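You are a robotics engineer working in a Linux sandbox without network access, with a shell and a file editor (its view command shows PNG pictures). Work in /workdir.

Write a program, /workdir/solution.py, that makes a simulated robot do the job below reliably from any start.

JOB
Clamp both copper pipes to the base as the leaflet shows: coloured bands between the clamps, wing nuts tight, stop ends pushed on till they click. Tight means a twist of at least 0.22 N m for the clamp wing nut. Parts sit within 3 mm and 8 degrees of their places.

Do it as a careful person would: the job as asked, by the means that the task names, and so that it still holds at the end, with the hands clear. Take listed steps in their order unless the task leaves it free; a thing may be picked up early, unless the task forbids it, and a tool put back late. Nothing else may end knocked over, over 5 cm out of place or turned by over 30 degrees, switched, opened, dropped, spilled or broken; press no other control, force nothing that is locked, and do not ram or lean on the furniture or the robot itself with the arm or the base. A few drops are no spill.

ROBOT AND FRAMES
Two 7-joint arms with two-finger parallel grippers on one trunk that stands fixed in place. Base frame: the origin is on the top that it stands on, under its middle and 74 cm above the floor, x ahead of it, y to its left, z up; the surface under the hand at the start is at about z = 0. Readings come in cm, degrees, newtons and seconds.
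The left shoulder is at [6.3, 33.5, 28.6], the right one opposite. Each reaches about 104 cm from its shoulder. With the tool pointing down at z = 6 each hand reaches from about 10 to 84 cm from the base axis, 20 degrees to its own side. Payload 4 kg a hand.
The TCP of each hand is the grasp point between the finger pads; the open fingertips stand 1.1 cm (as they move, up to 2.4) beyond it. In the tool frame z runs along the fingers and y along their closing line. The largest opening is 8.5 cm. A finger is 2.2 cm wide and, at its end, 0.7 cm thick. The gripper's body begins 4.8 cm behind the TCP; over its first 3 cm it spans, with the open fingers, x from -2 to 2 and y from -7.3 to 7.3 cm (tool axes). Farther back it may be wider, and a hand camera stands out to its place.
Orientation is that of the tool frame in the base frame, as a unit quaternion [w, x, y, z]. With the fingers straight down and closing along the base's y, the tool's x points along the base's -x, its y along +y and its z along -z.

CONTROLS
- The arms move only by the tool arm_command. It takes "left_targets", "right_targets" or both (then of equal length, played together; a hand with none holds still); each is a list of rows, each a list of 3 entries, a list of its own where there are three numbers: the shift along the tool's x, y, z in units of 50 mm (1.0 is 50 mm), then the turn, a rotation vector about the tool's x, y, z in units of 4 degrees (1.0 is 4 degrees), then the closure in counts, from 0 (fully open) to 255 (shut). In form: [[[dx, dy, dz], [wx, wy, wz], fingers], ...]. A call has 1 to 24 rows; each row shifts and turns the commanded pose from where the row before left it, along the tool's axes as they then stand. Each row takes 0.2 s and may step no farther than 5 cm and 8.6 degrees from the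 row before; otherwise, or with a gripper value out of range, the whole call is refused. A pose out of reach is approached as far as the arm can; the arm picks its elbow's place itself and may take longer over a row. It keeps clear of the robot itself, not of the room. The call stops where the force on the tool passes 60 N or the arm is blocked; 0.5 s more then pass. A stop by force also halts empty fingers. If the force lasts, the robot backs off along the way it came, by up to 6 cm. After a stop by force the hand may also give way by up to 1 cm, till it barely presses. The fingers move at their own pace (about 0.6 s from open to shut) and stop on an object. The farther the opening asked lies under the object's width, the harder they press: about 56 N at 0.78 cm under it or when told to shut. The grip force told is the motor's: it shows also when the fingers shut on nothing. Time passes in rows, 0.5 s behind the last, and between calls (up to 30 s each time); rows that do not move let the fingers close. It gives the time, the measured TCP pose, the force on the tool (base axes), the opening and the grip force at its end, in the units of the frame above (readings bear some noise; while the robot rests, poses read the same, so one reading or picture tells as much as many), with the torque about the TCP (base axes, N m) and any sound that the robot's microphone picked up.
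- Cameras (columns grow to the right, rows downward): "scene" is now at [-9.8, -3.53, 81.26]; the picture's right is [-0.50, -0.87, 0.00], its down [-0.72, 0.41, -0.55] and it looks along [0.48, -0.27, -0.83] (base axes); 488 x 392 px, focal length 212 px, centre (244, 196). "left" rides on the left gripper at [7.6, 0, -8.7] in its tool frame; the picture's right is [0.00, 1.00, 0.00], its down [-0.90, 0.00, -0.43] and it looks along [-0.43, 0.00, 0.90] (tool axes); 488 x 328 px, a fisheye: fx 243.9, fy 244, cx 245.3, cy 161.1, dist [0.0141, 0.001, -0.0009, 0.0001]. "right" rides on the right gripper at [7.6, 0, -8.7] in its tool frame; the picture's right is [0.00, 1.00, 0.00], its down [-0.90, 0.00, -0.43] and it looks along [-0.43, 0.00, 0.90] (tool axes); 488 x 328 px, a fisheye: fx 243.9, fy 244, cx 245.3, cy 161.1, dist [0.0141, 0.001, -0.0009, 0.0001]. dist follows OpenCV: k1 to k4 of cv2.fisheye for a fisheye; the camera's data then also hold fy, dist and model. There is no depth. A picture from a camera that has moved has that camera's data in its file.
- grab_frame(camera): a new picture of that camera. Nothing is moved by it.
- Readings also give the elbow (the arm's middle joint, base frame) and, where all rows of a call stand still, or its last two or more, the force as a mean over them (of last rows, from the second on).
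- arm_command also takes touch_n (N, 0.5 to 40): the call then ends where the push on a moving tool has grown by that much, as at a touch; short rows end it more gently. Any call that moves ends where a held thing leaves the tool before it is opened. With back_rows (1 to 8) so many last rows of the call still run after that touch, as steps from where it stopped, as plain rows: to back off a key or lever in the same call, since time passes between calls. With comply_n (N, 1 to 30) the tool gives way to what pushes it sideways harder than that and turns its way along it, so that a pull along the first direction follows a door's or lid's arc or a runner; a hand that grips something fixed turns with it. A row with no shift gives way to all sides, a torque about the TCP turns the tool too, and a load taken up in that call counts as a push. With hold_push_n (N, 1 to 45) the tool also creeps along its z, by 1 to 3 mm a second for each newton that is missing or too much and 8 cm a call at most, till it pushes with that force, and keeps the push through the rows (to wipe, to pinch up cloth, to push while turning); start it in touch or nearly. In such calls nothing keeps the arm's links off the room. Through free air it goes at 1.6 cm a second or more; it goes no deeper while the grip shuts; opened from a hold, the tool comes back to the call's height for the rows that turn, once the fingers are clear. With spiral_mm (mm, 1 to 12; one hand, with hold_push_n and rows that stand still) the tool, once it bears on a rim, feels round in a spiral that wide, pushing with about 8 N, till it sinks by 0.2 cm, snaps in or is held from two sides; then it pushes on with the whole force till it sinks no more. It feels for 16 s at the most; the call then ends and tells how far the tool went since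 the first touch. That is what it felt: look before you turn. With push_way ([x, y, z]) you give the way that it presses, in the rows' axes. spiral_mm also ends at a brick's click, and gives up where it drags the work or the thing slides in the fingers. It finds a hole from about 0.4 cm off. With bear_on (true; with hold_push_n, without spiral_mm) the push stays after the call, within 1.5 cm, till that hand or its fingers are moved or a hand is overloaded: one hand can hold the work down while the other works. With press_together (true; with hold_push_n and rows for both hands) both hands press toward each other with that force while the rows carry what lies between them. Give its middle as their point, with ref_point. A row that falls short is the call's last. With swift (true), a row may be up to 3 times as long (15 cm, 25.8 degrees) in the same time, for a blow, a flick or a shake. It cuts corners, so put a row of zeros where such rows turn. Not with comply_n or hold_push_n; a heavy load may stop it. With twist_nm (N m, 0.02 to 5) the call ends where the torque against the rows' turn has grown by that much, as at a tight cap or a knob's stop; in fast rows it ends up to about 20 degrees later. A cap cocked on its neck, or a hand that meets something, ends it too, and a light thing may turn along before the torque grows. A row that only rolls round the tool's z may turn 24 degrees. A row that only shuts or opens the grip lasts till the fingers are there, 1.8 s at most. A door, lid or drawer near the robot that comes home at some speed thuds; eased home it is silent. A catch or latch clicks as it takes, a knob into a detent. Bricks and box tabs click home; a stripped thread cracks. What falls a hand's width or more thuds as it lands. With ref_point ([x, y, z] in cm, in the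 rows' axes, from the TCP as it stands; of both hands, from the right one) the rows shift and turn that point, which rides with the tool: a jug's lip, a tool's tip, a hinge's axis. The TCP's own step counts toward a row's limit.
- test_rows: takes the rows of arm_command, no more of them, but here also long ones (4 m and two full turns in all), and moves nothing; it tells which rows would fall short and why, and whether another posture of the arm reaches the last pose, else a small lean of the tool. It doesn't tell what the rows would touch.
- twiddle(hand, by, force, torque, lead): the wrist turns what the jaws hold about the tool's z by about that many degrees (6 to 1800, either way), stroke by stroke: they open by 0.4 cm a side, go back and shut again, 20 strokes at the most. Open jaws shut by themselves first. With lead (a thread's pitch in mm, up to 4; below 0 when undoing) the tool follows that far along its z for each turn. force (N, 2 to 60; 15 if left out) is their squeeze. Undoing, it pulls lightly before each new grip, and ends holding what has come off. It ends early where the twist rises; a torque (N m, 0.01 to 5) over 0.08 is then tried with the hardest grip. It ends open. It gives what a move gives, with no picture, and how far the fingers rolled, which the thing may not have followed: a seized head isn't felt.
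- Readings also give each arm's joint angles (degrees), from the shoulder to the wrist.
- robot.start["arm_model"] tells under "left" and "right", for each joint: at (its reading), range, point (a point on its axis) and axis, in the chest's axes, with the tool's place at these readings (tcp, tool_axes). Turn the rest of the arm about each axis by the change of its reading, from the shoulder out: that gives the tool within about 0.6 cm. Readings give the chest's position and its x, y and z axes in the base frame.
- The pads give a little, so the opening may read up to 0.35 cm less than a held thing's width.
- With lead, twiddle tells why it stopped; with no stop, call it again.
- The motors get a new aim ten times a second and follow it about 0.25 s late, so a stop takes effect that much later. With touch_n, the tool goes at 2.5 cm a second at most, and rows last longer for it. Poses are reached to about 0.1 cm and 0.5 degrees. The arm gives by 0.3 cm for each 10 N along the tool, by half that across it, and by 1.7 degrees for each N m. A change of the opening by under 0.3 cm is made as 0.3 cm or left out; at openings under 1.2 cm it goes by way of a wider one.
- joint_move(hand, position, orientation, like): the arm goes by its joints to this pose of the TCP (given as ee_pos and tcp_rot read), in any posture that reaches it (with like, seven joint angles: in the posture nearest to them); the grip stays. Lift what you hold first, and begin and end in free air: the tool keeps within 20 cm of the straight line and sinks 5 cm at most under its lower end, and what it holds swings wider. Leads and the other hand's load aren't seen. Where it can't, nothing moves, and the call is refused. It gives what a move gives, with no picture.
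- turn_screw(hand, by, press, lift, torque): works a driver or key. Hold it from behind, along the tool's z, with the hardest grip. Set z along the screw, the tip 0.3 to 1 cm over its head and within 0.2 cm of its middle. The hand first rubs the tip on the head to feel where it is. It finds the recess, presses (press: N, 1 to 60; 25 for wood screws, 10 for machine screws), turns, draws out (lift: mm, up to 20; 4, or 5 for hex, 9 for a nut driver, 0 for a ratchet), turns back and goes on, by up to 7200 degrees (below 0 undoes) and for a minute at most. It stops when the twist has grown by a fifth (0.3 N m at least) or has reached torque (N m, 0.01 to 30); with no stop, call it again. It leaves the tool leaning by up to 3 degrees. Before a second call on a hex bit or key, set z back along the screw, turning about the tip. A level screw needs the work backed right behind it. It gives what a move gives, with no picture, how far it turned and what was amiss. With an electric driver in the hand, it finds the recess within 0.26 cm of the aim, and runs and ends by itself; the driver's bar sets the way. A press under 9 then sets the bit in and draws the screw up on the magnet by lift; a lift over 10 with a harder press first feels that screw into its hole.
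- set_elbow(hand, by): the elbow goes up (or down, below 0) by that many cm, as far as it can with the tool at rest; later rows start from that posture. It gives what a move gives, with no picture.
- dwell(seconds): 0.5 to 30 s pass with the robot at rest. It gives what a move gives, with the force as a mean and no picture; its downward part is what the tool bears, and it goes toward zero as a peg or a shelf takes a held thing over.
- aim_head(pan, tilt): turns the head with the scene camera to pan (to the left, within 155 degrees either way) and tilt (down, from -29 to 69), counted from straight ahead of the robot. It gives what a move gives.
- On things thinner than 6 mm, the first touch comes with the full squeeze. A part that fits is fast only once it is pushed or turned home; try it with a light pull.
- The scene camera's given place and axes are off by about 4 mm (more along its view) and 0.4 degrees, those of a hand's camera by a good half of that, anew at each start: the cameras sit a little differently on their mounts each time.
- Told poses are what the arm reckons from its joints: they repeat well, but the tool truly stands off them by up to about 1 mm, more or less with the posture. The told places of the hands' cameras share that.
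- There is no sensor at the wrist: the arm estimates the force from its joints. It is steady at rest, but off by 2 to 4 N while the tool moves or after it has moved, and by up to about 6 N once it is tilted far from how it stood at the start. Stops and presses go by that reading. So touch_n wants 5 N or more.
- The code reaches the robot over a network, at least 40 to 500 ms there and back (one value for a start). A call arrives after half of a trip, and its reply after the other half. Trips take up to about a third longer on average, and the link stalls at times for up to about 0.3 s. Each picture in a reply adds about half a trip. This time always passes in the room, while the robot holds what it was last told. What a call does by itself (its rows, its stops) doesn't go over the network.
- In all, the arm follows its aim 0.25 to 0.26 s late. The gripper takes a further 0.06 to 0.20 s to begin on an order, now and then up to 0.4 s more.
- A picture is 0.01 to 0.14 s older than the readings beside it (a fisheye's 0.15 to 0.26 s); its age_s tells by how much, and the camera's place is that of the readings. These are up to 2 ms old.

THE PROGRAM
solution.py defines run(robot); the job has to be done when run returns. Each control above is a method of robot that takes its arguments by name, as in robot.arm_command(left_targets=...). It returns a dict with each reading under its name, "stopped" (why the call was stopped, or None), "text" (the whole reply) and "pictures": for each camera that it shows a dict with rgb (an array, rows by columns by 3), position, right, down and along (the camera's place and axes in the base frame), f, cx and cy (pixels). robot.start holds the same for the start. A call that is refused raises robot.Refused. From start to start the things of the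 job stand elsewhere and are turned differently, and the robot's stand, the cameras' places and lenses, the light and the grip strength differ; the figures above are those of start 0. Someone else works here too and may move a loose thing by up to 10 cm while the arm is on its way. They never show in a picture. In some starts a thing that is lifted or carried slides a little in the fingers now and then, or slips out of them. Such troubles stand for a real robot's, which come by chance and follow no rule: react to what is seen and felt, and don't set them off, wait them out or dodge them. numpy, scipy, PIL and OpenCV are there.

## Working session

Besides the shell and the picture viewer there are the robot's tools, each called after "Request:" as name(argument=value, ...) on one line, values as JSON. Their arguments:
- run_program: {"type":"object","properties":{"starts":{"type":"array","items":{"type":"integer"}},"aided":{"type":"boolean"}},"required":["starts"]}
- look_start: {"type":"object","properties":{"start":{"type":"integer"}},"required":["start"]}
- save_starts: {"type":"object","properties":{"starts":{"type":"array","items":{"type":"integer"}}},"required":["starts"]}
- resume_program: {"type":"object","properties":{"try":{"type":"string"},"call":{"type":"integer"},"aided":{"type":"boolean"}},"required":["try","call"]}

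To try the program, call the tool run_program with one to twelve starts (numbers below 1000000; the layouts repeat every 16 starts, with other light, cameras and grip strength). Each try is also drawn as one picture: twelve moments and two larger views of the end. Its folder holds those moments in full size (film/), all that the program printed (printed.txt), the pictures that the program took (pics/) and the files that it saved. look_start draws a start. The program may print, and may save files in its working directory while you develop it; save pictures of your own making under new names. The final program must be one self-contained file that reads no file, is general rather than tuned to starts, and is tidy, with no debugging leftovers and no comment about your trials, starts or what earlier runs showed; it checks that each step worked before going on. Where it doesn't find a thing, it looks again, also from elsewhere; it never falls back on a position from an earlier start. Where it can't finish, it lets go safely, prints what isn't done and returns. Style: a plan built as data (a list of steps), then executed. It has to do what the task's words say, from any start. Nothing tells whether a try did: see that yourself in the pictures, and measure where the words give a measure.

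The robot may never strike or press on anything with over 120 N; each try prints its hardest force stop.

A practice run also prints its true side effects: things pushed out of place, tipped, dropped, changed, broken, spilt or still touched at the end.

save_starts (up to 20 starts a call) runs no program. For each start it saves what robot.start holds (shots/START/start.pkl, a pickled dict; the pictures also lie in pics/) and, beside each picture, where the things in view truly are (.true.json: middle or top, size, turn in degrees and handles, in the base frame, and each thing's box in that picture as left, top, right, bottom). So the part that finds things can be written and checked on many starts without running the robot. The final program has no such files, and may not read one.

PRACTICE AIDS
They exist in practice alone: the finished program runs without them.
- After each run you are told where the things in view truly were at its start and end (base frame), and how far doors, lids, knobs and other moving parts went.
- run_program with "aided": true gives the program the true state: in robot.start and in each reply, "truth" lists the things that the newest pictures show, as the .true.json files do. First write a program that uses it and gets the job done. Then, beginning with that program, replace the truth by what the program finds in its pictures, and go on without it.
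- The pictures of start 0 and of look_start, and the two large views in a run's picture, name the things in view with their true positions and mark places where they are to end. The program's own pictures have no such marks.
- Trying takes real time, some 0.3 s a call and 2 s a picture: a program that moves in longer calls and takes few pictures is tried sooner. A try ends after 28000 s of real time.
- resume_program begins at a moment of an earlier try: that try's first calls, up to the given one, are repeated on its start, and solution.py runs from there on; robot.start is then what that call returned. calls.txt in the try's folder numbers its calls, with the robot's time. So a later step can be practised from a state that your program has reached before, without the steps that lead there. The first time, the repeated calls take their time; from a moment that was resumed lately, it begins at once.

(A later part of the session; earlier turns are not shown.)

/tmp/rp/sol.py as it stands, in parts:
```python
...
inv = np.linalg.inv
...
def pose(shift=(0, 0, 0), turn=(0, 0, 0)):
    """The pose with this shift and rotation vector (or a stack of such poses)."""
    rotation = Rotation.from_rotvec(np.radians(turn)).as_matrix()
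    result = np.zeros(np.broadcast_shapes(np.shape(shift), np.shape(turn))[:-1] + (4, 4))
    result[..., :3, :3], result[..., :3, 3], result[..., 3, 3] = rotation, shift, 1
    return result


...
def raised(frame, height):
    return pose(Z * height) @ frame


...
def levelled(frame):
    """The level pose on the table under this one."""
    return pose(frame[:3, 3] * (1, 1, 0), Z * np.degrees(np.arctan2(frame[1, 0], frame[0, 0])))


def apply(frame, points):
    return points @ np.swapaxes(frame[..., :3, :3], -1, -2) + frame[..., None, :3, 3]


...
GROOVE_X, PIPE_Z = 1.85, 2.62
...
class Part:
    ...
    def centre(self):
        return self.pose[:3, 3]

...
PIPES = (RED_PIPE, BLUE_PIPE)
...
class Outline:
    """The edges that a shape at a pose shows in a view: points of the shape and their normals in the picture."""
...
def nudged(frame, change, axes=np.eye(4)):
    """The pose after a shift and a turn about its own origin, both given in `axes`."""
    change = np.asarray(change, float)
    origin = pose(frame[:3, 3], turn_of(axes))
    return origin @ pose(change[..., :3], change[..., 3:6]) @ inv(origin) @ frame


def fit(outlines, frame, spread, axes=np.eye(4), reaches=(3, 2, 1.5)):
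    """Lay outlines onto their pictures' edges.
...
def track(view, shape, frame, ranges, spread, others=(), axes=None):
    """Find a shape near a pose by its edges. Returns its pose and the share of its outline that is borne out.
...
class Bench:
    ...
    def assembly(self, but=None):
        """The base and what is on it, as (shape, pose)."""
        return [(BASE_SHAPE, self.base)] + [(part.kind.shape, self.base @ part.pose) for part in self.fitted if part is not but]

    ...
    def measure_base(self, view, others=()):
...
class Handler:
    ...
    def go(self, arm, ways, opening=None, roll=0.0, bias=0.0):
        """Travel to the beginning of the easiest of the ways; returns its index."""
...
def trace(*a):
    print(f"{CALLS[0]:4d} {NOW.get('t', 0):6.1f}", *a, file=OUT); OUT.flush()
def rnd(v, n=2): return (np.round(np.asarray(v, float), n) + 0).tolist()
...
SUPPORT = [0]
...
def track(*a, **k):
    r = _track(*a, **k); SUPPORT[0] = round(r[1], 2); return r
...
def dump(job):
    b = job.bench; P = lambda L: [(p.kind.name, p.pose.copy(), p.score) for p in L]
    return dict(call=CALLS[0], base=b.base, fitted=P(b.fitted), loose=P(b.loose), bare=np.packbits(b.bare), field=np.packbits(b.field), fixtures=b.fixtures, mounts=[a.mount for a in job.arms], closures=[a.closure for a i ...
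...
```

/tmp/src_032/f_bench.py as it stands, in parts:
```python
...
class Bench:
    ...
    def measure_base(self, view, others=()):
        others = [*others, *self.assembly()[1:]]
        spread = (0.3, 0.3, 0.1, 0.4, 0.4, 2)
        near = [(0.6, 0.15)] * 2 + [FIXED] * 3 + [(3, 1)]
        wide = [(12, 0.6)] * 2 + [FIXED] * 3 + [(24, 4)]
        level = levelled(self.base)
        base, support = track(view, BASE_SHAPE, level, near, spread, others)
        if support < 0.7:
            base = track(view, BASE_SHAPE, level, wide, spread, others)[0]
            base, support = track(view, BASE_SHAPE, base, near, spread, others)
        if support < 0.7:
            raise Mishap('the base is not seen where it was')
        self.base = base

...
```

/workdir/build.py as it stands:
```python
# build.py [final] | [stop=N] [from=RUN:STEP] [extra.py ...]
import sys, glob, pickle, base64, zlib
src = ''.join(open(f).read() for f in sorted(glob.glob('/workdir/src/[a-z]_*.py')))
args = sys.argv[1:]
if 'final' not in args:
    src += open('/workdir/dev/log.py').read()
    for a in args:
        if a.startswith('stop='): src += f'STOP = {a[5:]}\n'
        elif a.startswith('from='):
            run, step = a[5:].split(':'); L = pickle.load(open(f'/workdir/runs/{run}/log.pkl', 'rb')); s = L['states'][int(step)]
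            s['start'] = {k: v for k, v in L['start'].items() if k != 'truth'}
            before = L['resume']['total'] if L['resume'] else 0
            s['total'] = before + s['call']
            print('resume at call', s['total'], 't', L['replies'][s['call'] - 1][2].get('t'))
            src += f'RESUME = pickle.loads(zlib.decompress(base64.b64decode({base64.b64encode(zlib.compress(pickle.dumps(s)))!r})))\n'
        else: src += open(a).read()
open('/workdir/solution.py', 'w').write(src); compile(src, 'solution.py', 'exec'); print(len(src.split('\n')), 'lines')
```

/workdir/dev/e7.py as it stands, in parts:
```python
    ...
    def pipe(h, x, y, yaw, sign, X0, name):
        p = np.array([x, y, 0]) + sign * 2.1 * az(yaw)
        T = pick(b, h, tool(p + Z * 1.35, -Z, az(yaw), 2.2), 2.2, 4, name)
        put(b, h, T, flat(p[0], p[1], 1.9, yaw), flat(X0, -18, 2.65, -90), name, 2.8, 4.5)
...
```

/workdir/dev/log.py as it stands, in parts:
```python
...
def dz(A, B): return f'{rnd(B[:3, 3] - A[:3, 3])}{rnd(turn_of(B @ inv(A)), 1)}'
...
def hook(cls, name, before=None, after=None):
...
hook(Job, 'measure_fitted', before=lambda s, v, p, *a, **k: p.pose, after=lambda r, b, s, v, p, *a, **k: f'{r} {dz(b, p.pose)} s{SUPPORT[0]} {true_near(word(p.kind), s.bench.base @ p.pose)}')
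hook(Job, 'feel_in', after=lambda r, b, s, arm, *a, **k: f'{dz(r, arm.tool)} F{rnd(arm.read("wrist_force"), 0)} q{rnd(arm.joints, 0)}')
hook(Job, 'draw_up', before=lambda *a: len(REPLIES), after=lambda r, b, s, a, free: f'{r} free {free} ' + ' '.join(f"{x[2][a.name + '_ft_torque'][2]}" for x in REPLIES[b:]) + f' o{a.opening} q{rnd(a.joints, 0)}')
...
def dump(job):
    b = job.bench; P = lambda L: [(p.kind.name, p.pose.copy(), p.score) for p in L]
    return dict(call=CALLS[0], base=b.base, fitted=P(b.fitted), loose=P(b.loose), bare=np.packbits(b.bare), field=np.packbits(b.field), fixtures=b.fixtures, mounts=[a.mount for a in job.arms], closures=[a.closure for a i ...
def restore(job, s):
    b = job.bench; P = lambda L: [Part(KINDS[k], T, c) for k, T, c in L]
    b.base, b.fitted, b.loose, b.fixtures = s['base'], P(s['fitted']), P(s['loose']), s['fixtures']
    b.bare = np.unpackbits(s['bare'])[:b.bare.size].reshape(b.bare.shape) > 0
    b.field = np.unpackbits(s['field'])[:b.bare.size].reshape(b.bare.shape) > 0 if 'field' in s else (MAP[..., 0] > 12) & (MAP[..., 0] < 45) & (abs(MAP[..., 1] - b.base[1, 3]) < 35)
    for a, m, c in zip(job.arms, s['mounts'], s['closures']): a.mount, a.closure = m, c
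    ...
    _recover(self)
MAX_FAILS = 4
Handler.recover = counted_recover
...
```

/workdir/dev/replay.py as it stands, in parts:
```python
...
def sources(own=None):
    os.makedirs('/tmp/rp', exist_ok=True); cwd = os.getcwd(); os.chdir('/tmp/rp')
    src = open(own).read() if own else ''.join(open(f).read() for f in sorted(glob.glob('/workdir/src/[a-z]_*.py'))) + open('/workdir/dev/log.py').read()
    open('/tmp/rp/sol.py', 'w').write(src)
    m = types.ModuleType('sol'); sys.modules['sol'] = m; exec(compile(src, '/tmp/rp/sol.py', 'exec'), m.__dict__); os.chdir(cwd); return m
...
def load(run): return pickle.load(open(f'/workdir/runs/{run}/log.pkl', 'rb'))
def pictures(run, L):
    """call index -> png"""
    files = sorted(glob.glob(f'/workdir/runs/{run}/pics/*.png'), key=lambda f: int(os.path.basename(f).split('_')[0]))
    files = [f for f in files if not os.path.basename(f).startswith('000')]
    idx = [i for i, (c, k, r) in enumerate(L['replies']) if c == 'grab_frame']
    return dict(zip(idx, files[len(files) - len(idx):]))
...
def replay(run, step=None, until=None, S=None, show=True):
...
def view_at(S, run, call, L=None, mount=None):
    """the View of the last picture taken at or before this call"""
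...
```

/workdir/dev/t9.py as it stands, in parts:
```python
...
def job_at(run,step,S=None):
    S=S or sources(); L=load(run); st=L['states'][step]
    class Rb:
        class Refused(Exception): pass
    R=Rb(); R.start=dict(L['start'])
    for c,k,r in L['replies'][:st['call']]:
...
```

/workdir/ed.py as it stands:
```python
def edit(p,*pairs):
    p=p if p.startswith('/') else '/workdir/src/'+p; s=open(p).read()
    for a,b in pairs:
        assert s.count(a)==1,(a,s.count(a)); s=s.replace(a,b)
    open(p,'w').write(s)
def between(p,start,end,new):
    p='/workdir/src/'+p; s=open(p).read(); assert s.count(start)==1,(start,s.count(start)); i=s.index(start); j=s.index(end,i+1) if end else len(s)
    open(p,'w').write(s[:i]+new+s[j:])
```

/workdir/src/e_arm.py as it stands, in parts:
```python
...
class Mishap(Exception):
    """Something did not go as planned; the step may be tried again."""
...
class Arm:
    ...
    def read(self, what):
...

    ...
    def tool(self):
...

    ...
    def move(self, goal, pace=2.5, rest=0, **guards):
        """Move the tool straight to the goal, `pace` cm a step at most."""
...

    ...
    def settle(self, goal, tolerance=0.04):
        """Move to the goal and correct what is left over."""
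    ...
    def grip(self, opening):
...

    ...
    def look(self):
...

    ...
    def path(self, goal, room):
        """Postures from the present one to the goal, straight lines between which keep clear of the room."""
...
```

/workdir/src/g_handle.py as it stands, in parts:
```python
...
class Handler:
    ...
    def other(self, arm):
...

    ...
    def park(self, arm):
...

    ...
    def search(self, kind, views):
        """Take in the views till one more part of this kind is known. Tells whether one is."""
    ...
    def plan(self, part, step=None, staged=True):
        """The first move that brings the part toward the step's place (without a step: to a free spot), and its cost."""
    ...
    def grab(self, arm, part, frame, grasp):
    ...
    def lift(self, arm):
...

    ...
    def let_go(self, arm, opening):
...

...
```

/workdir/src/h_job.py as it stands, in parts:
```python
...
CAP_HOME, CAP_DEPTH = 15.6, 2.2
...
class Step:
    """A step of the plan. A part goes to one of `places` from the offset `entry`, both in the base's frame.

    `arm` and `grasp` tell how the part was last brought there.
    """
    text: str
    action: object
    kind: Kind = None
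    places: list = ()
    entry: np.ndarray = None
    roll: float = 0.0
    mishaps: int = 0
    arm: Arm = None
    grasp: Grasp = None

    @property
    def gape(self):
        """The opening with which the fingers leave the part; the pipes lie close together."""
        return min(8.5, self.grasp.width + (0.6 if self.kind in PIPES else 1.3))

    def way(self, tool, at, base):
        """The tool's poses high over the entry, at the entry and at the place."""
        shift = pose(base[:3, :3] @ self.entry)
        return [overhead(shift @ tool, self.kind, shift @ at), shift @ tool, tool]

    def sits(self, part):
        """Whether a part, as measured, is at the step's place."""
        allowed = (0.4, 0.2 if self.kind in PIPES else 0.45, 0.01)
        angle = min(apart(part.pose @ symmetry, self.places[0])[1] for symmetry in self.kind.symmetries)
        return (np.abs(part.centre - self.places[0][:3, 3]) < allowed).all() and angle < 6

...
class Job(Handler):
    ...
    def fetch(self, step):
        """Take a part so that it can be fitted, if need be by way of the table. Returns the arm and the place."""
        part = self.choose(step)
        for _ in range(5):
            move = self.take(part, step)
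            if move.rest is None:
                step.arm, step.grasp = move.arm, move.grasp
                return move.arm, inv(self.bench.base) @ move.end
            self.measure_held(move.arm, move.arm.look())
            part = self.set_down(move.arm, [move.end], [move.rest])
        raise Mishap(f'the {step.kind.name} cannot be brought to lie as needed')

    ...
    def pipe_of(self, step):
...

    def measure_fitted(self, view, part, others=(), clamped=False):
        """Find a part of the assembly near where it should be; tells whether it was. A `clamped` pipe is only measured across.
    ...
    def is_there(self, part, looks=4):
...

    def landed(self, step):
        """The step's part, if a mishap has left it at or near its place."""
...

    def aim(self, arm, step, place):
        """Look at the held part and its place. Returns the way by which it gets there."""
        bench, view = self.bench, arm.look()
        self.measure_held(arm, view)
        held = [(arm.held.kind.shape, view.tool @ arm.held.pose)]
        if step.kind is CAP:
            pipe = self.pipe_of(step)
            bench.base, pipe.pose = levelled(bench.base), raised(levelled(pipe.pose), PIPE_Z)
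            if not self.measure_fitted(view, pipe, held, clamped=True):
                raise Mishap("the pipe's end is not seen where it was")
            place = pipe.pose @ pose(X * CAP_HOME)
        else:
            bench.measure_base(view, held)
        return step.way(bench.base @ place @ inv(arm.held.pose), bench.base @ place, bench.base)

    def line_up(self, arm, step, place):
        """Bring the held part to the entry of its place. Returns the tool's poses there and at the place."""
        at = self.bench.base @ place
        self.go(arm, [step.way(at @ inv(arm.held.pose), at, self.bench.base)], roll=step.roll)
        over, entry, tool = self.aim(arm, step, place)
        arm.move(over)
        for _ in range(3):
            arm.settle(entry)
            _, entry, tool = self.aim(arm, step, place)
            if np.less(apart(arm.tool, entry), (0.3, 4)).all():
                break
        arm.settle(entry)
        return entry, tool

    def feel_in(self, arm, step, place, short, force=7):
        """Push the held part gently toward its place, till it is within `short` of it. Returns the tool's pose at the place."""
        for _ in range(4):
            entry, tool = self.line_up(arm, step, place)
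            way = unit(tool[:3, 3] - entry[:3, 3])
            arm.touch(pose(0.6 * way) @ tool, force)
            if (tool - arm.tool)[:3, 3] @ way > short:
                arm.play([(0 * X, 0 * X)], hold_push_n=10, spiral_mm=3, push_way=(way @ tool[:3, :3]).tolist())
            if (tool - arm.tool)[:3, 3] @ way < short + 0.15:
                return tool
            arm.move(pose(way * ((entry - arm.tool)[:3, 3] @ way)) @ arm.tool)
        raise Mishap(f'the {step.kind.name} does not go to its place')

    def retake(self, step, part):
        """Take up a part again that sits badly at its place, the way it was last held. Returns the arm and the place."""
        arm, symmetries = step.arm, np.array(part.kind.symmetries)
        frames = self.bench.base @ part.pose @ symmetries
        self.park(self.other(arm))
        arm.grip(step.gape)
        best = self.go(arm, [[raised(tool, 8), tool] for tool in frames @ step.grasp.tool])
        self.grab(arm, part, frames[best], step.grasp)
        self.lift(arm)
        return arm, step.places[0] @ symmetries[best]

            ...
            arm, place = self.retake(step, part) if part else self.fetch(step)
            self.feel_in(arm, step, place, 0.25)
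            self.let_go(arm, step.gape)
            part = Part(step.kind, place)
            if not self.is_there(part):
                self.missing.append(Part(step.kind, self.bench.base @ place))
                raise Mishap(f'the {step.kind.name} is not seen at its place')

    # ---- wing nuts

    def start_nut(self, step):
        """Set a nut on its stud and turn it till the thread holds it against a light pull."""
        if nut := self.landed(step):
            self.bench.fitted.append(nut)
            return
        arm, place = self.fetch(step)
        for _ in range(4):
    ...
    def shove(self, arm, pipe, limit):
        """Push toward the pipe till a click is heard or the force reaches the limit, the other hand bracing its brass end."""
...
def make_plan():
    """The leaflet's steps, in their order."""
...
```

```bash
cd /workdir; cat > dev/t15.py <<'E'
import sys,io,contextlib,re; sys.path.insert(0,'/workdir/dev')
from replay import *
run=sys.argv[1]; L=load(run)
for step in map(int,sys.argv[2:]):
    if step+1 not in L['states']: continue
    f=io.StringIO()
    with contextlib.redirect_stdout(f): replay(run,step,L['states'][step+1]['call'])
    for l in f.getvalue().split('\n'):
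        if re.search('fitted|halt|RECOV',l) and 'halt: end' not in l: print(run,step,l[:170])
E
(python3 dev/t15.py 030_start5 1 4 5 6 7 8 9 15 16; python3 dev/t15.py 032_start108 4 5 8 9 15) > /tmp/a.txt 2>&1 & (python3 dev/t15.py 032_start107 4 5 9 15 16;  python3 dev/t15.py 030_start7 4 5) > /tmp/b.txt 2>&1; wait; cat /tmp/a.txt /tmp/b.txt
```

```text
030_start5 1  105  239.3   RECOVER sol.Mishap: stopped in row 15 (right hand): the force on the tool changed by as much as was asked; the commanded pose now lies on the row's line, as
030_start5 1 halt: diverged at 108: arm_command for dwell
030_start5 4  203  452.1   RECOVER sol.Mishap: stopped in row 7 (left hand): the force on the tool changed by as much as was asked; the commanded pose now lies on the row's line, as f
030_start5 4 halt: diverged at 206: arm_command for dwell
030_start5 5  240  510.3   measure_fitted True [-0.12, -0.17, 0.0][0.4, 0.0, 0.0] s0.97  
030_start5 6  249  532.8   RECOVER sol.Mishap: the fingers did not close on the clamp shell as they should ['run', 'action', 'put_on', 'fetch', 'take', 'grab', 'fail']
030_start5 6 halt: diverged at 252: arm_command for joint_move
030_start5 7 halt: diverged at 292: dwell for arm_command
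030_start5 8  316  662.7   RECOVER sol.Mishap: the fingers did not close on the cover plate as they should ['run', 'action', 'put_on', 'fetch', 'take', 'grab', 'fail']
030_start5 8 halt: diverged at 322: joint_move for arm_command
030_start5 9 halt: diverged at 377: arm_command for dwell
030_start5 15  673 1570.6   RECOVER sol.Mishap: the fingers did not close on the stop end as they should ['run', 'action', 'push_on', 'fetch', 'take', 'grab', 'fail']
030_start5 15 halt: diverged at 678: set_elbow for arm_command
030_start5 16  743 1721.2   measure_fitted True [-0.21, 0.11, 0.0][0.0, 0.5, -0.1] s0.9 TRUE [31.0, 36.7, 2.6] 59.0 91 
032_start108 4  224  452.2   measure_fitted True [0.03, -0.2, 0.0][0.4, 0.0, -0.3] s0.98  
032_start108 5  257  505.4   measure_fitted True [0.02, 0.18, 0.0][0.1, 0.0, 0.2] s0.99  
032_start108 5 halt: diverged at 259: joint_move for arm_command
032_start108 8  360  675.5   measure_fitted True [-0.04, -0.07, 0.0][-0.3, 0.0, -0.5] s0.84  
032_start108 9  396  740.2   measure_fitted True [0.01, 0.09, 0.0][0.8, 0.0, -0.4] s0.97  
032_start107 4 halt: diverged at 159: arm_command for joint_move
032_start107 5  242  405.3   measure_fitted True [-0.09, -0.16, 0.0][0.2, 0.0, -0.1] s0.92  
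032_start107 9  424  679.9   measure_fitted True [-0.02, -0.15, 0.0][0.3, 0.1, -0.4] s0.98  
032_start107 9 halt: diverged at 427: joint_move for arm_command
032_start107 15  747 1331.4   measure_fitted True [-0.06, 0.0, 0.0][0.0, 0.0, 0.6] s0.74  
032_start107 15  752 1338.9   measure_fitted True [-0.17, 0.0, 0.0][0.0, 0.0, -0.6] s0.82  
032_start107 15 halt: diverged at 754: arm_command for dwell
```

```bash
cd /workdir; cat > dev/t16.py <<'E'
import sys; sys.path.insert(0,'/workdir/dev')
from t9 import *
S=sources()
for run in sys.argv[1:]:
    L=load(run); P=pictures(run,L); steps=sorted(L['states'])
    print(run)
    for st in (4,5,6,7,8,9,10,12):
        if st+1 not in L['states']: continue
        _,job=job_at(run,st+1,S); call=L['states'][st+1]['call']
        v=view_at(S,run,call,L)
        try: job.bench.measure_base(v)
        except Exception as e: continue
        out=[]
        for p in job.bench.fitted:
            if p.kind in S.PIPES:
                p.pose=S.make_plan()[4 if p.kind is S.RED_PIPE else 5].places[0]
                ok=job.measure_fitted(v,p); out.append(f'{p.kind.name[0]} {p.centre[1]:+.2f} s{S.SUPPORT[0]}' if ok else '-')
        print('  ',st,call,'cam',S.rnd(S.apply(S.inv(job.bench.base),v.camera[None,:3,3])[0],0),out)
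E
python3 dev/t16.py 032_start108 030_start5 > /tmp/a.txt 2>&1 & python3 dev/t16.py 032_start107 031_start103 > /tmp/b.txt 2>&1; wait; cat /tmp/a.txt /tmp/b.txt
```

```text
032_start108
   4 224 cam [-2.0, -10.0, 19.0] ['r -0.23 s0.98']
   5 269 cam [2.0, 7.0, 23.0] ['r -0.31 s0.98', 'b +0.15 s0.98']
   6 301 cam [0.0, 6.0, 17.0] ['r -0.19 s0.94', 'b +0.21 s0.98']
   7 328 cam [0.0, -5.0, 17.0] ['r -0.14 s0.97', 'b +0.27 s0.92']
   8 360 cam [0.0, 1.0, 22.0] ['r -0.19 s0.93', 'b +0.23 s0.99']
   9 396 cam [0.0, -6.0, 18.0] ['r -0.12 s0.94', 'b +0.27 s0.93']
   10 480 cam [-5.0, -1.0, 18.0] ['r -0.20 s0.92', 'b +0.21 s0.87']
   12 608 cam [-5.0, 1.0, 18.0] ['r -0.13 s0.95', 'b +0.19 s0.87']
030_start5
   4 207 cam [-2.0, -11.0, 19.0] ['r -0.09 s0.99']
   5 240 cam [2.0, -11.0, 19.0] ['r -0.10 s0.99', 'b -0.17 s0.97']
   6 268 cam [0.0, 2.0, 21.0] ['r -0.08 s0.96', 'b -0.13 s1.0']
   7 303 cam [0.0, -6.0, 17.0] ['r -0.05 s0.99', 'b -0.10 s0.99']
   8 358 cam [0.0, 2.0, 22.0] ['r -0.06 s0.95', 'b -0.12 s1.0']
   9 388 cam [0.0, -6.0, 17.0] ['r -0.11 s0.99', 'b -0.15 s0.96']
   10 456 cam [0.0, 2.0, 18.0] ['r -0.07 s0.94', 'b -0.12 s0.97']
   12 594 cam [-6.0, 1.0, 17.0] ['r -0.09 s0.87', 'b -0.14 s0.8']
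032_start107
   4 210 cam [-2.0, -10.0, 19.0] ['r -0.22 s0.97']
   5 242 cam [2.0, -10.0, 19.0] ['r -0.16 s0.98', 'b -0.06 s0.94']
   6 271 cam [0.0, 1.0, 22.0] ['r -0.19 s0.9', 'b -0.05 s0.97']
   7 314 cam [0.0, -6.0, 16.0] ['r -0.02 s1.0', 'b +0.13 s0.94']
   8 397 cam [0.0, 4.0, 20.0] ['r -0.54 s0.78', 'b +0.51 s0.84']
   9 448 cam [0.0, -6.0, 18.0] ['r -0.19 s0.98', 'b +0.77 s0.94']
   10 516 cam [0.0, 2.0, 18.0] ['r -0.23 s0.73', 'b +0.70 s0.84']
   12 660 cam [-5.0, 0.0, 18.0] ['r -0.13 s0.75', 'b +0.86 s0.77']
031_start103
   4 185 cam [-3.0, -11.0, 19.0] ['r -0.10 s0.98']
   5 243 cam [2.0, -10.0, 19.0] ['r -0.10 s0.97', 'b -0.20 s0.98']
   6 274 cam [0.0, 1.0, 22.0] ['r -0.06 s0.97', 'b -0.09 s1.0']
   7 312 cam [0.0, -6.0, 17.0] ['r -0.13 s0.98', 'b -0.16 s0.94']
   8 345 cam [0.0, 3.0, 20.0] ['r -0.15 s0.93', 'b -0.19 s0.99']
   9 375 cam [0.0, -6.0, 18.0] ['r -0.00 s1.0', 'b -0.03 s0.96']
   10 460 cam [0.0, 1.0, 18.0] ['r -0.11 s0.94', 'b -0.16 s0.99']
   12 596 cam [1.0, 13.0, 18.0] ['r +0.10 s0.93', 'b -0.04 s0.85']
```

```bash
cd /workdir; cat > dev/t17.py <<'E'
import sys,re,pickle; sys.path.insert(0,'/workdir/dev')
from t9 import *
S=sources(); np=S.np
def tool_at(L,call,h):
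    R=dict(L['start'])
    for c,k,x in L['replies'][:call]:
        if not isinstance(x,str): R.update(x)
    return np.array(R[h+'_ee_pos'])
out=[]
for run in sys.argv[2:]:
    L=load(run); T=open(f'runs/{run}/trace.txt').read().split('\n'); plan=S.make_plan(); step=None; helds=[]
    for l in T:
        m=re.match(r'\s*(\d+)\s+[\d.]+\s+(\w+) (.*)',l)
        if not m: continue
        call,what,rest=int(m.group(1)),m.group(2),m.group(3)
        if what=='STEP': step=int(rest.split()[0]); helds=[]; first=True
        if what=='take': helds=[]
        if what=='measure_held': helds.append((call,np.array(eval(re.search(r'at (\[.*?\])',rest).group(1)))))
        if what=='feel_in' and step in (1,2,4,5,6,7,8,9,10,12) and len(helds)>=2 and first:
            first=False
            _,job=job_at(run,step,S); b=job.bench; st=plan[step]; place=st.places[0]
            h=L['replies'][helds[0][0]-1][1]['camera']
            end=helds[-1][1]+tool_at(L,call,h)-tool_at(L,helds[-1][0],h)
            views=[]
            for c,at in (helds[0],helds[-1]):
                f=b.base@place; f[:3,3]=at; views.append((view_at(S,run,c,L),[(st.kind.shape,f)]+b.assembly()[1:]))
            def tr(k,start,spread): return S.track(views[k][0],S.BASE_SHAPE,start,[S.FIXED]*6,spread,views[k][1])[0]
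            free=(0.3,0.3,0.1,0.4,0.4,2); flat=(.3,.3,0,0,0,2); noz=(.3,.3,.1,0,0,2)
            b.measure_base(views[0][0],views[0][1][:1]); E1=b.base; lv=S.levelled(E1)
            def joint(spread):
                B=lv
                for r in ((3,2),(1.5,1.5)): B=S.nudged(B,S.fit([S.Outline(v,S.BASE_SHAPE,B,o) for v,o in views],B,spread,reaches=r))
                return B
            Es=dict(entry=tr(1,lv,free),over=E1,flat2=tr(1,E1,flat),joint=joint(free),lev0=tr(0,lv,flat),lev1=tr(1,lv,flat),noz0=tr(0,lv,noz),noz1=tr(1,lv,noz),jnoz=joint(noz),jlev=joint(flat))
            side=np.sign((S.inv(lv)@views[1][0].camera)[1,3]-place[1,3]); lean=np.degrees(np.arccos(-views[1][0].tool[2,2].clip(-1,1)))
            row={k:(S.apply(S.inv(B),end[None])[0]-place[:3,3]) for k,B in Es.items()}
            out.append((run,step,h,side,lean,row))
pickle.dump(out,open(sys.argv[1],'wb'))
E
python3 dev/t17.py /tmp/a.pkl 032_start108 030_start5 032_start104 030_start7 > /tmp/a.txt 2>&1 & python3 dev/t17.py /tmp/b.pkl 032_start107 031_start103 032_start106 031_start106 031_start108 > /tmp/b.txt 2>&1; wait; tail -3 /tmp/a.txt /tmp/b.txt; cat > dev/t18.py <<'E'
import pickle,numpy as np
R=pickle.load(open('/tmp/a.pkl','rb'))+pickle.load(open('/tmp/b.pkl','rb'))
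ks=list(R[0][5]); print(' '*26,' '.join(f'{k:>6}' for k in ks))
for run,step,h,side,lean,row in R:
    if step in (4,5) or abs(row['entry'][1]-row['over'][1])>.15: print(f'{run:13}{step:3} {h[0]} {side:+.0f} {lean:3.0f}',' '.join(f'{row[k][1]:+6.2f}' for k in ks))
for name,sel in (('lean0',lambda l:l<7),('lean15',lambda l:7<l<22),('lean30',lambda l:l>22)):
    A=np.array([[(row[k][0],row[k][1]*side,row[k][2]) for k in ks] for run,step,h,side,lean,row in R if step not in (4,5) and sel(lean)])
    print(name,len(A))
    for i,n in enumerate('xyz'): print(f'{n} mean'.ljust(26),' '.join(f'{v:+6.2f}' for v in A[:,:,i].mean(0))); print(f'{n} sd'.ljust(26),' '.join(f'{v:6.2f}' for v in A[:,:,i].std(0)))
E
python3 dev/t18.py
```

```text
                            entry   over  flat2  joint   lev0   lev1   noz0   noz1   jnoz   jlev
032_start108   4 l -1  15  -0.09  -0.12  -0.10  -0.10  -0.08  -0.10  -0.08  -0.11  -0.09  -0.09
032_start108   5 r +1   0  +0.09  +0.08  +0.08  +0.09  +0.10  +0.10  +0.09  +0.10  +0.10  +0.10
030_start5     4 l -1  14  -0.05  -0.14  -0.08  -0.07  -0.06  -0.07  -0.12  -0.06  -0.06  -0.06
030_start5     5 l -1  15  +0.03  +0.02  +0.02  +0.04  +0.03  +0.02  +0.03  +0.03  +0.03  +0.03
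032_start104   4 r -1  15  -0.14  -0.21  -0.18  -0.17  -0.19  -0.17  -0.19  -0.17  -0.18  -0.18
032_start104   5 r -1   0  +0.05  +0.03  +0.05  +0.04  +0.03  +0.05  +0.03  +0.05  +0.04  +0.04
032_start107   4 l -1  10  -0.01  -0.13  -0.01  -0.01  -0.10  -0.02  -0.11  -0.02  -0.02  -0.02
032_start107   5 l -1  16  +0.01  -0.06  -0.02  -0.00  -0.07  -0.00  -0.13  -0.02  -0.02  -0.01
032_start107   7 l -1  35  +0.31  +0.02  +0.09  +0.14  +0.01  -0.03  -0.03  +0.06  +0.04  -0.02
032_start107   9 l -1  30  +0.19  -0.04  -0.13  +0.05  -0.03  -0.19  -0.14  -0.01  -0.11  -0.12
031_start103   4 l -1  17  -0.06  -0.15  +0.01  +0.00  -0.15  -0.00  -0.14  -0.02  -0.03  -0.01
031_start103   5 l -1  14  -0.05  -0.09  -0.04  -0.06  -0.09  -0.04  -0.08  -0.09  -0.07  -0.07
031_start103   7 l -1  31  +0.06  -0.11  -0.21  +0.01  +0.03  -0.06  -0.06  -0.05  +0.00  -0.04
032_start106   4 l -1   0  -0.02  +0.01  -0.01  -0.01  -0.02  -0.02  -0.02  -0.03  -0.02  -0.02
032_start106   5 r +1   0  +0.01  +0.00  +0.01  +0.01  +0.02  +0.02  +0.01  +0.02  +0.02  +0.02
031_start106   4 l -1   0  +0.03  +0.05  +0.03  +0.03  +0.01  +0.02  +0.03  +0.00  +0.01  +0.02
031_start106   5 r +1   3  +0.09  +0.13  +0.10  +0.09  +0.11  +0.10  +0.12  +0.10  +0.10  +0.10
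lean0 31
x mean                      -0.01  -0.03  -0.02  -0.02  -0.01  -0.01  -0.01  -0.01  -0.01  -0.01
x sd                         0.06   0.08   0.07   0.07   0.06   0.06   0.06   0.06   0.06   0.06
y mean                      -0.04  -0.03  -0.01  -0.03  -0.01  -0.01  -0.00  -0.02  -0.01  -0.01
y sd                         0.08   0.12   0.12   0.11   0.13   0.11   0.13   0.11   0.12   0.12
z mean                      +0.06  +0.09  +0.09  +0.07  +0.10  +0.10  +0.11  +0.07  +0.08  +0.10
z sd                         0.09   0.09   0.09   0.09   0.09   0.09   0.09   0.09   0.09   0.09
lean15 8
x mean                      +0.02  +0.02  +0.02  +0.02  +0.02  +0.02  +0.02  +0.02  +0.02  +0.02
x sd                         0.05   0.04   0.05   0.04   0.04   0.05   0.04   0.05   0.04   0.04
y mean                      -0.05  -0.06  -0.03  -0.07  -0.06  +0.02  -0.06  -0.01  -0.05  -0.05
y sd                         0.08   0.08   0.06   0.08   0.09   0.09   0.08   0.07   0.09   0.08
z mean                      +0.08  +0.13  +0.13  +0.10  +0.11  +0.11  +0.16  +0.11  +0.12  +0.11
z sd                         0.09   0.08   0.08   0.09   0.10   0.10   0.11   0.10   0.11   0.10
lean30 13
x mean                      -0.02  -0.01  -0.01  -0.02  -0.02  -0.02  -0.02  -0.02  -0.02  -0.02
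x sd                         0.05   0.04   0.05   0.04   0.05   0.05   0.05   0.05   0.05   0.05
y mean                      -0.08  -0.02  +0.02  -0.03  -0.04  +0.03  +0.00  -0.03  -0.03  -0.00
y sd                         0.12   0.11   0.13   0.10   0.09   0.10   0.10   0.08   0.09   0.09
z mean                      +0.03  +0.11  +0.11  +0.06  +0.09  +0.09  +0.12  +0.06  +0.08  +0.09
z sd                         0.07   0.06   0.06   0.07   0.06   0.06   0.04   0.04   0.04   0.06tail: option used in invalid context -- 3
```

```bash
cd /workdir; python3 - <<'E'
from ed import *
edit('f_bench.py',("spread = (0.3, 0.3, 0.1, 0.4, 0.4, 2)\n        near","spread = (0.3, 0.3, 0.1, 0, 0, 2)\n        near"))
edit('h_job.py',
('''    def sits(self, part):
        """Whether a part, as measured, is at the step's place."""
        allowed = (0.4, 0.2 if self.kind in PIPES else 0.45, 0.01)
''','''    def sits(self, part, slide=0.15):
        """Whether a part, as measured, is at the step's place. A stud holds it there; a pipe may be off by `slide`."""
        allowed = (0.4, slide if self.kind in PIPES else 0.45, 0.01)
'''))
between('h_job.py','    def retake(','    # ---- wing nuts','''    def reseat(self, step, part):
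        """Take hold again of a part that sits badly. A pipe that lies in its grooves is slid along; else it is fitted anew."""
        arm, symmetries = step.arm, np.array(part.kind.symmetries)
        frames = self.bench.base @ part.pose @ symmetries
        self.park(self.other(arm))
        arm.grip(step.gape)
        best = self.go(arm, [[raised(tool, 8), tool] for tool in frames @ step.grasp.tool])
        self.grab(arm, part, frames[best], step.grasp)
        if step.sits(part, np.inf):
            arm.settle(pose(self.bench.base[:3, 1] * -part.centre[1]) @ arm.tool)
        else:
            self.lift(arm)
            self.feel_in(arm, step, step.places[0] @ symmetries[best], 0.25)

    def put_on(self, step):
        """Fit a shell, plate or pipe, and see that it sits right."""
        part = self.landed(step)
        for attempt in itertools.count():
            if part and step.sits(part):
                self.bench.fitted.append(part)
                return
            if attempt == 4:
                raise Mishap(f'the {step.kind.name} does not stay at its place')
            if part:
                self.reseat(step, part)
            else:
                self.feel_in(step.arm, step, self.fetch(step), 0.25)
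            self.let_go(step.arm, step.gape)
            part = Part(step.kind, step.places[0])
            if not self.is_there(part):
                self.missing.append(Part(step.kind, self.bench.base @ step.places[0]))
                raise Mishap(f'the {step.kind.name} is not seen at its place')

''')
E
grep -n "fetch(\|feel_in(\|line_up(\|self.aim(\|def aim" src/h_job.py
```

```text
67:    def fetch(self, step):
129:    def aim(self, arm, step, place):
144:    def line_up(self, arm, step, place):
148:        over, entry, tool = self.aim(arm, step, place)
152:            _, entry, tool = self.aim(arm, step, place)
158:    def feel_in(self, arm, step, place, short, force=7):
161:            entry, tool = self.line_up(arm, step, place)
183:            self.feel_in(arm, step, step.places[0] @ symmetries[best], 0.25)
197:                self.feel_in(step.arm, step, self.fetch(step), 0.25)
211:        arm, place = self.fetch(step)
213:            self.feel_in(arm, step, place, 0.35, force=6)
310:        arm, place = self.fetch(step)
312:        self.feel_in(arm, step, place, CAP_DEPTH - 0.3, force=8)
```

```bash
cd /workdir; python3 - <<'E'
from ed import *
edit('h_job.py',
('''    `arm` and `grasp` tell how the part was last brought there.''','''    `arm`, `grasp` and `place` tell how the part was last brought there.'''),
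('''    grasp: Grasp = None

''','''    grasp: Grasp = None
    place: np.ndarray = None

'''),
('''if need be by way of the table. Returns the arm and the place."""''','''if need be by way of the table."""'''),
('''                step.arm, step.grasp = move.arm, move.grasp
                return move.arm, inv(self.bench.base) @ move.end
''','''                step.arm, step.grasp, step.place = move.arm, move.grasp, inv(self.bench.base) @ move.end
                return
'''),
('''    def aim(self, arm, step, place):
        """Look at the held part and its place. Returns the way by which it gets there."""
        bench, view = self.bench, arm.look()
''','''    def aim(self, step):
        """Look at the held part and its place. Returns the way by which it gets there."""
        bench, arm, place, view = self.bench, step.arm, step.place, step.arm.look()
'''),
('''    def line_up(self, arm, step, place):''','''    def line_up(self, step):'''),
('''        at = self.bench.base @ place
        self.go(''','''        arm, at = step.arm, self.bench.base @ step.place
        self.go('''),
('over, entry, tool = self.aim(arm, step, place)','over, entry, tool = self.aim(step)'),
('_, entry, tool = self.aim(arm, step, place)','_, entry, tool = self.aim(step)'),
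('''    def feel_in(self, arm, step, place, short, force=7):
        """Push the held part gently toward its place, till it is within `short` of it. Returns the tool's pose at the place."""
        for _ in range(4):
            entry, tool = self.line_up(arm, step, place)
''','''    def feel_in(self, step, short=0.25, force=7):
        """Push the held part gently toward its place, till it is within `short` of it."""
        arm = step.arm
        for _ in range(4):
            entry, tool = self.line_up(step)
'''),
('''                return tool
            arm.move(pose(way''','''                return
            arm.move(pose(way'''),
('''            self.lift(arm)
            self.feel_in(arm, step, step.places[0] @ symmetries[best], 0.25)
''','''            step.place = step.places[0] @ symmetries[best]
            self.lift(arm)
            self.feel_in(step)
'''),
('''                self.feel_in(step.arm, step, self.fetch(step), 0.25)
''','''                self.fetch(step)
                self.feel_in(step)
'''),
('''        arm, place = self.fetch(step)
        for _ in range(4):
            self.feel_in(arm, step, place, 0.35, force=6)
''','''        self.fetch(step)
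        arm = step.arm
        for _ in range(4):
            self.feel_in(step, 0.35, force=6)
'''),
('''        arm, place = self.fetch(step)
        self.link.heard = ''
        self.feel_in(arm, step, place, CAP_DEPTH - 0.3, force=8)
        try:
            self.shove(arm, self.pipe_of(step), 30)
        finally:
            self.let_go(arm, step.gape)
''','''        self.fetch(step)
        self.link.heard = ''
        self.feel_in(step, CAP_DEPTH - 0.3, force=8)
        try:
            self.shove(step.arm, self.pipe_of(step), 30)
        finally:
            self.let_go(step.arm, step.gape)
'''),
('''            bench.base, pipe.pose = levelled(bench.base), raised(levelled(pipe.pose), PIPE_Z)
''','''            pipe.pose = raised(levelled(pipe.pose), PIPE_Z)
'''))
edit('/workdir/dev/log.py',
('''hook(Job, 'feel_in', after=lambda r, b, s, arm, *a, **k: f'{dz(r, arm.tool)} F{rnd(arm.read("wrist_force"), 0)} q{rnd(arm.joints, 0)}')''',
'''hook(Job, 'line_up', after=lambda r, b, *a: NOW.update(aimed=r[1]))
hook(Job, 'feel_in', after=lambda r, b, s, st, *a, **k: f'{dz(NOW["aimed"], st.arm.tool)} F{rnd(st.arm.read("wrist_force"), 0)} q{rnd(st.arm.joints, 0)}')
hook(Job, 'reseat', after=lambda *a: 'done')
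hook(Handler, 'lift', after=lambda r, b, s, arm: None)'''),
('''    return dict(call=CALLS[0], base''','''    return dict(call=CALLS[0], heard=job.link.heard, base'''),
('''    b.bare = np.unpackbits(s['bare'])''','''    job.link.heard = s.get('heard', '')
    b.bare = np.unpackbits(s['bare'])'''),
('MAX_FAILS = 4','MAX_FAILS = 6'))
E
python3 dev/t15.py 032_start108 1 2 4 5 8 9 10 15 2>&1 | cut -c1-150; python3 build.py
```

```text
032_start108 1   81  169.9   RECOVER sol.Mishap: the fingers did not close on the clamp shell as they should ['run', 'action', 'put_on', 'fetch', 'tak
032_start108 1 halt: diverged at 86: arm_command for joint_move
032_start108 2  172  363.1   RECOVER sol.Mishap: stopped in row 15 (right hand): the force on the tool changed by as much as was asked; the commanded 
032_start108 2 halt: diverged at 175: arm_command for dwell
032_start108 4  220  447.8   RECOVER sol.Mishap: stopped in row 7 (left hand): the force on the tool changed by as much as was asked; the commanded po
032_start108 4 halt: diverged at 223: arm_command for dwell
032_start108 5  253  501.6   RECOVER sol.Mishap: stopped in row 7 (right hand): the force on the tool changed by as much as was asked; the commanded p
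032_start108 5 halt: diverged at 256: arm_command for dwell
032_start108 8 halt: diverged at 349: arm_command for dwell
032_start108 9  396  740.2   measure_fitted True [0.02, 0.16, 0.0][0.5, -0.1, -0.3] s0.97  
032_start108 10 halt: diverged at 479: joint_move for arm_command
2018 lines
```

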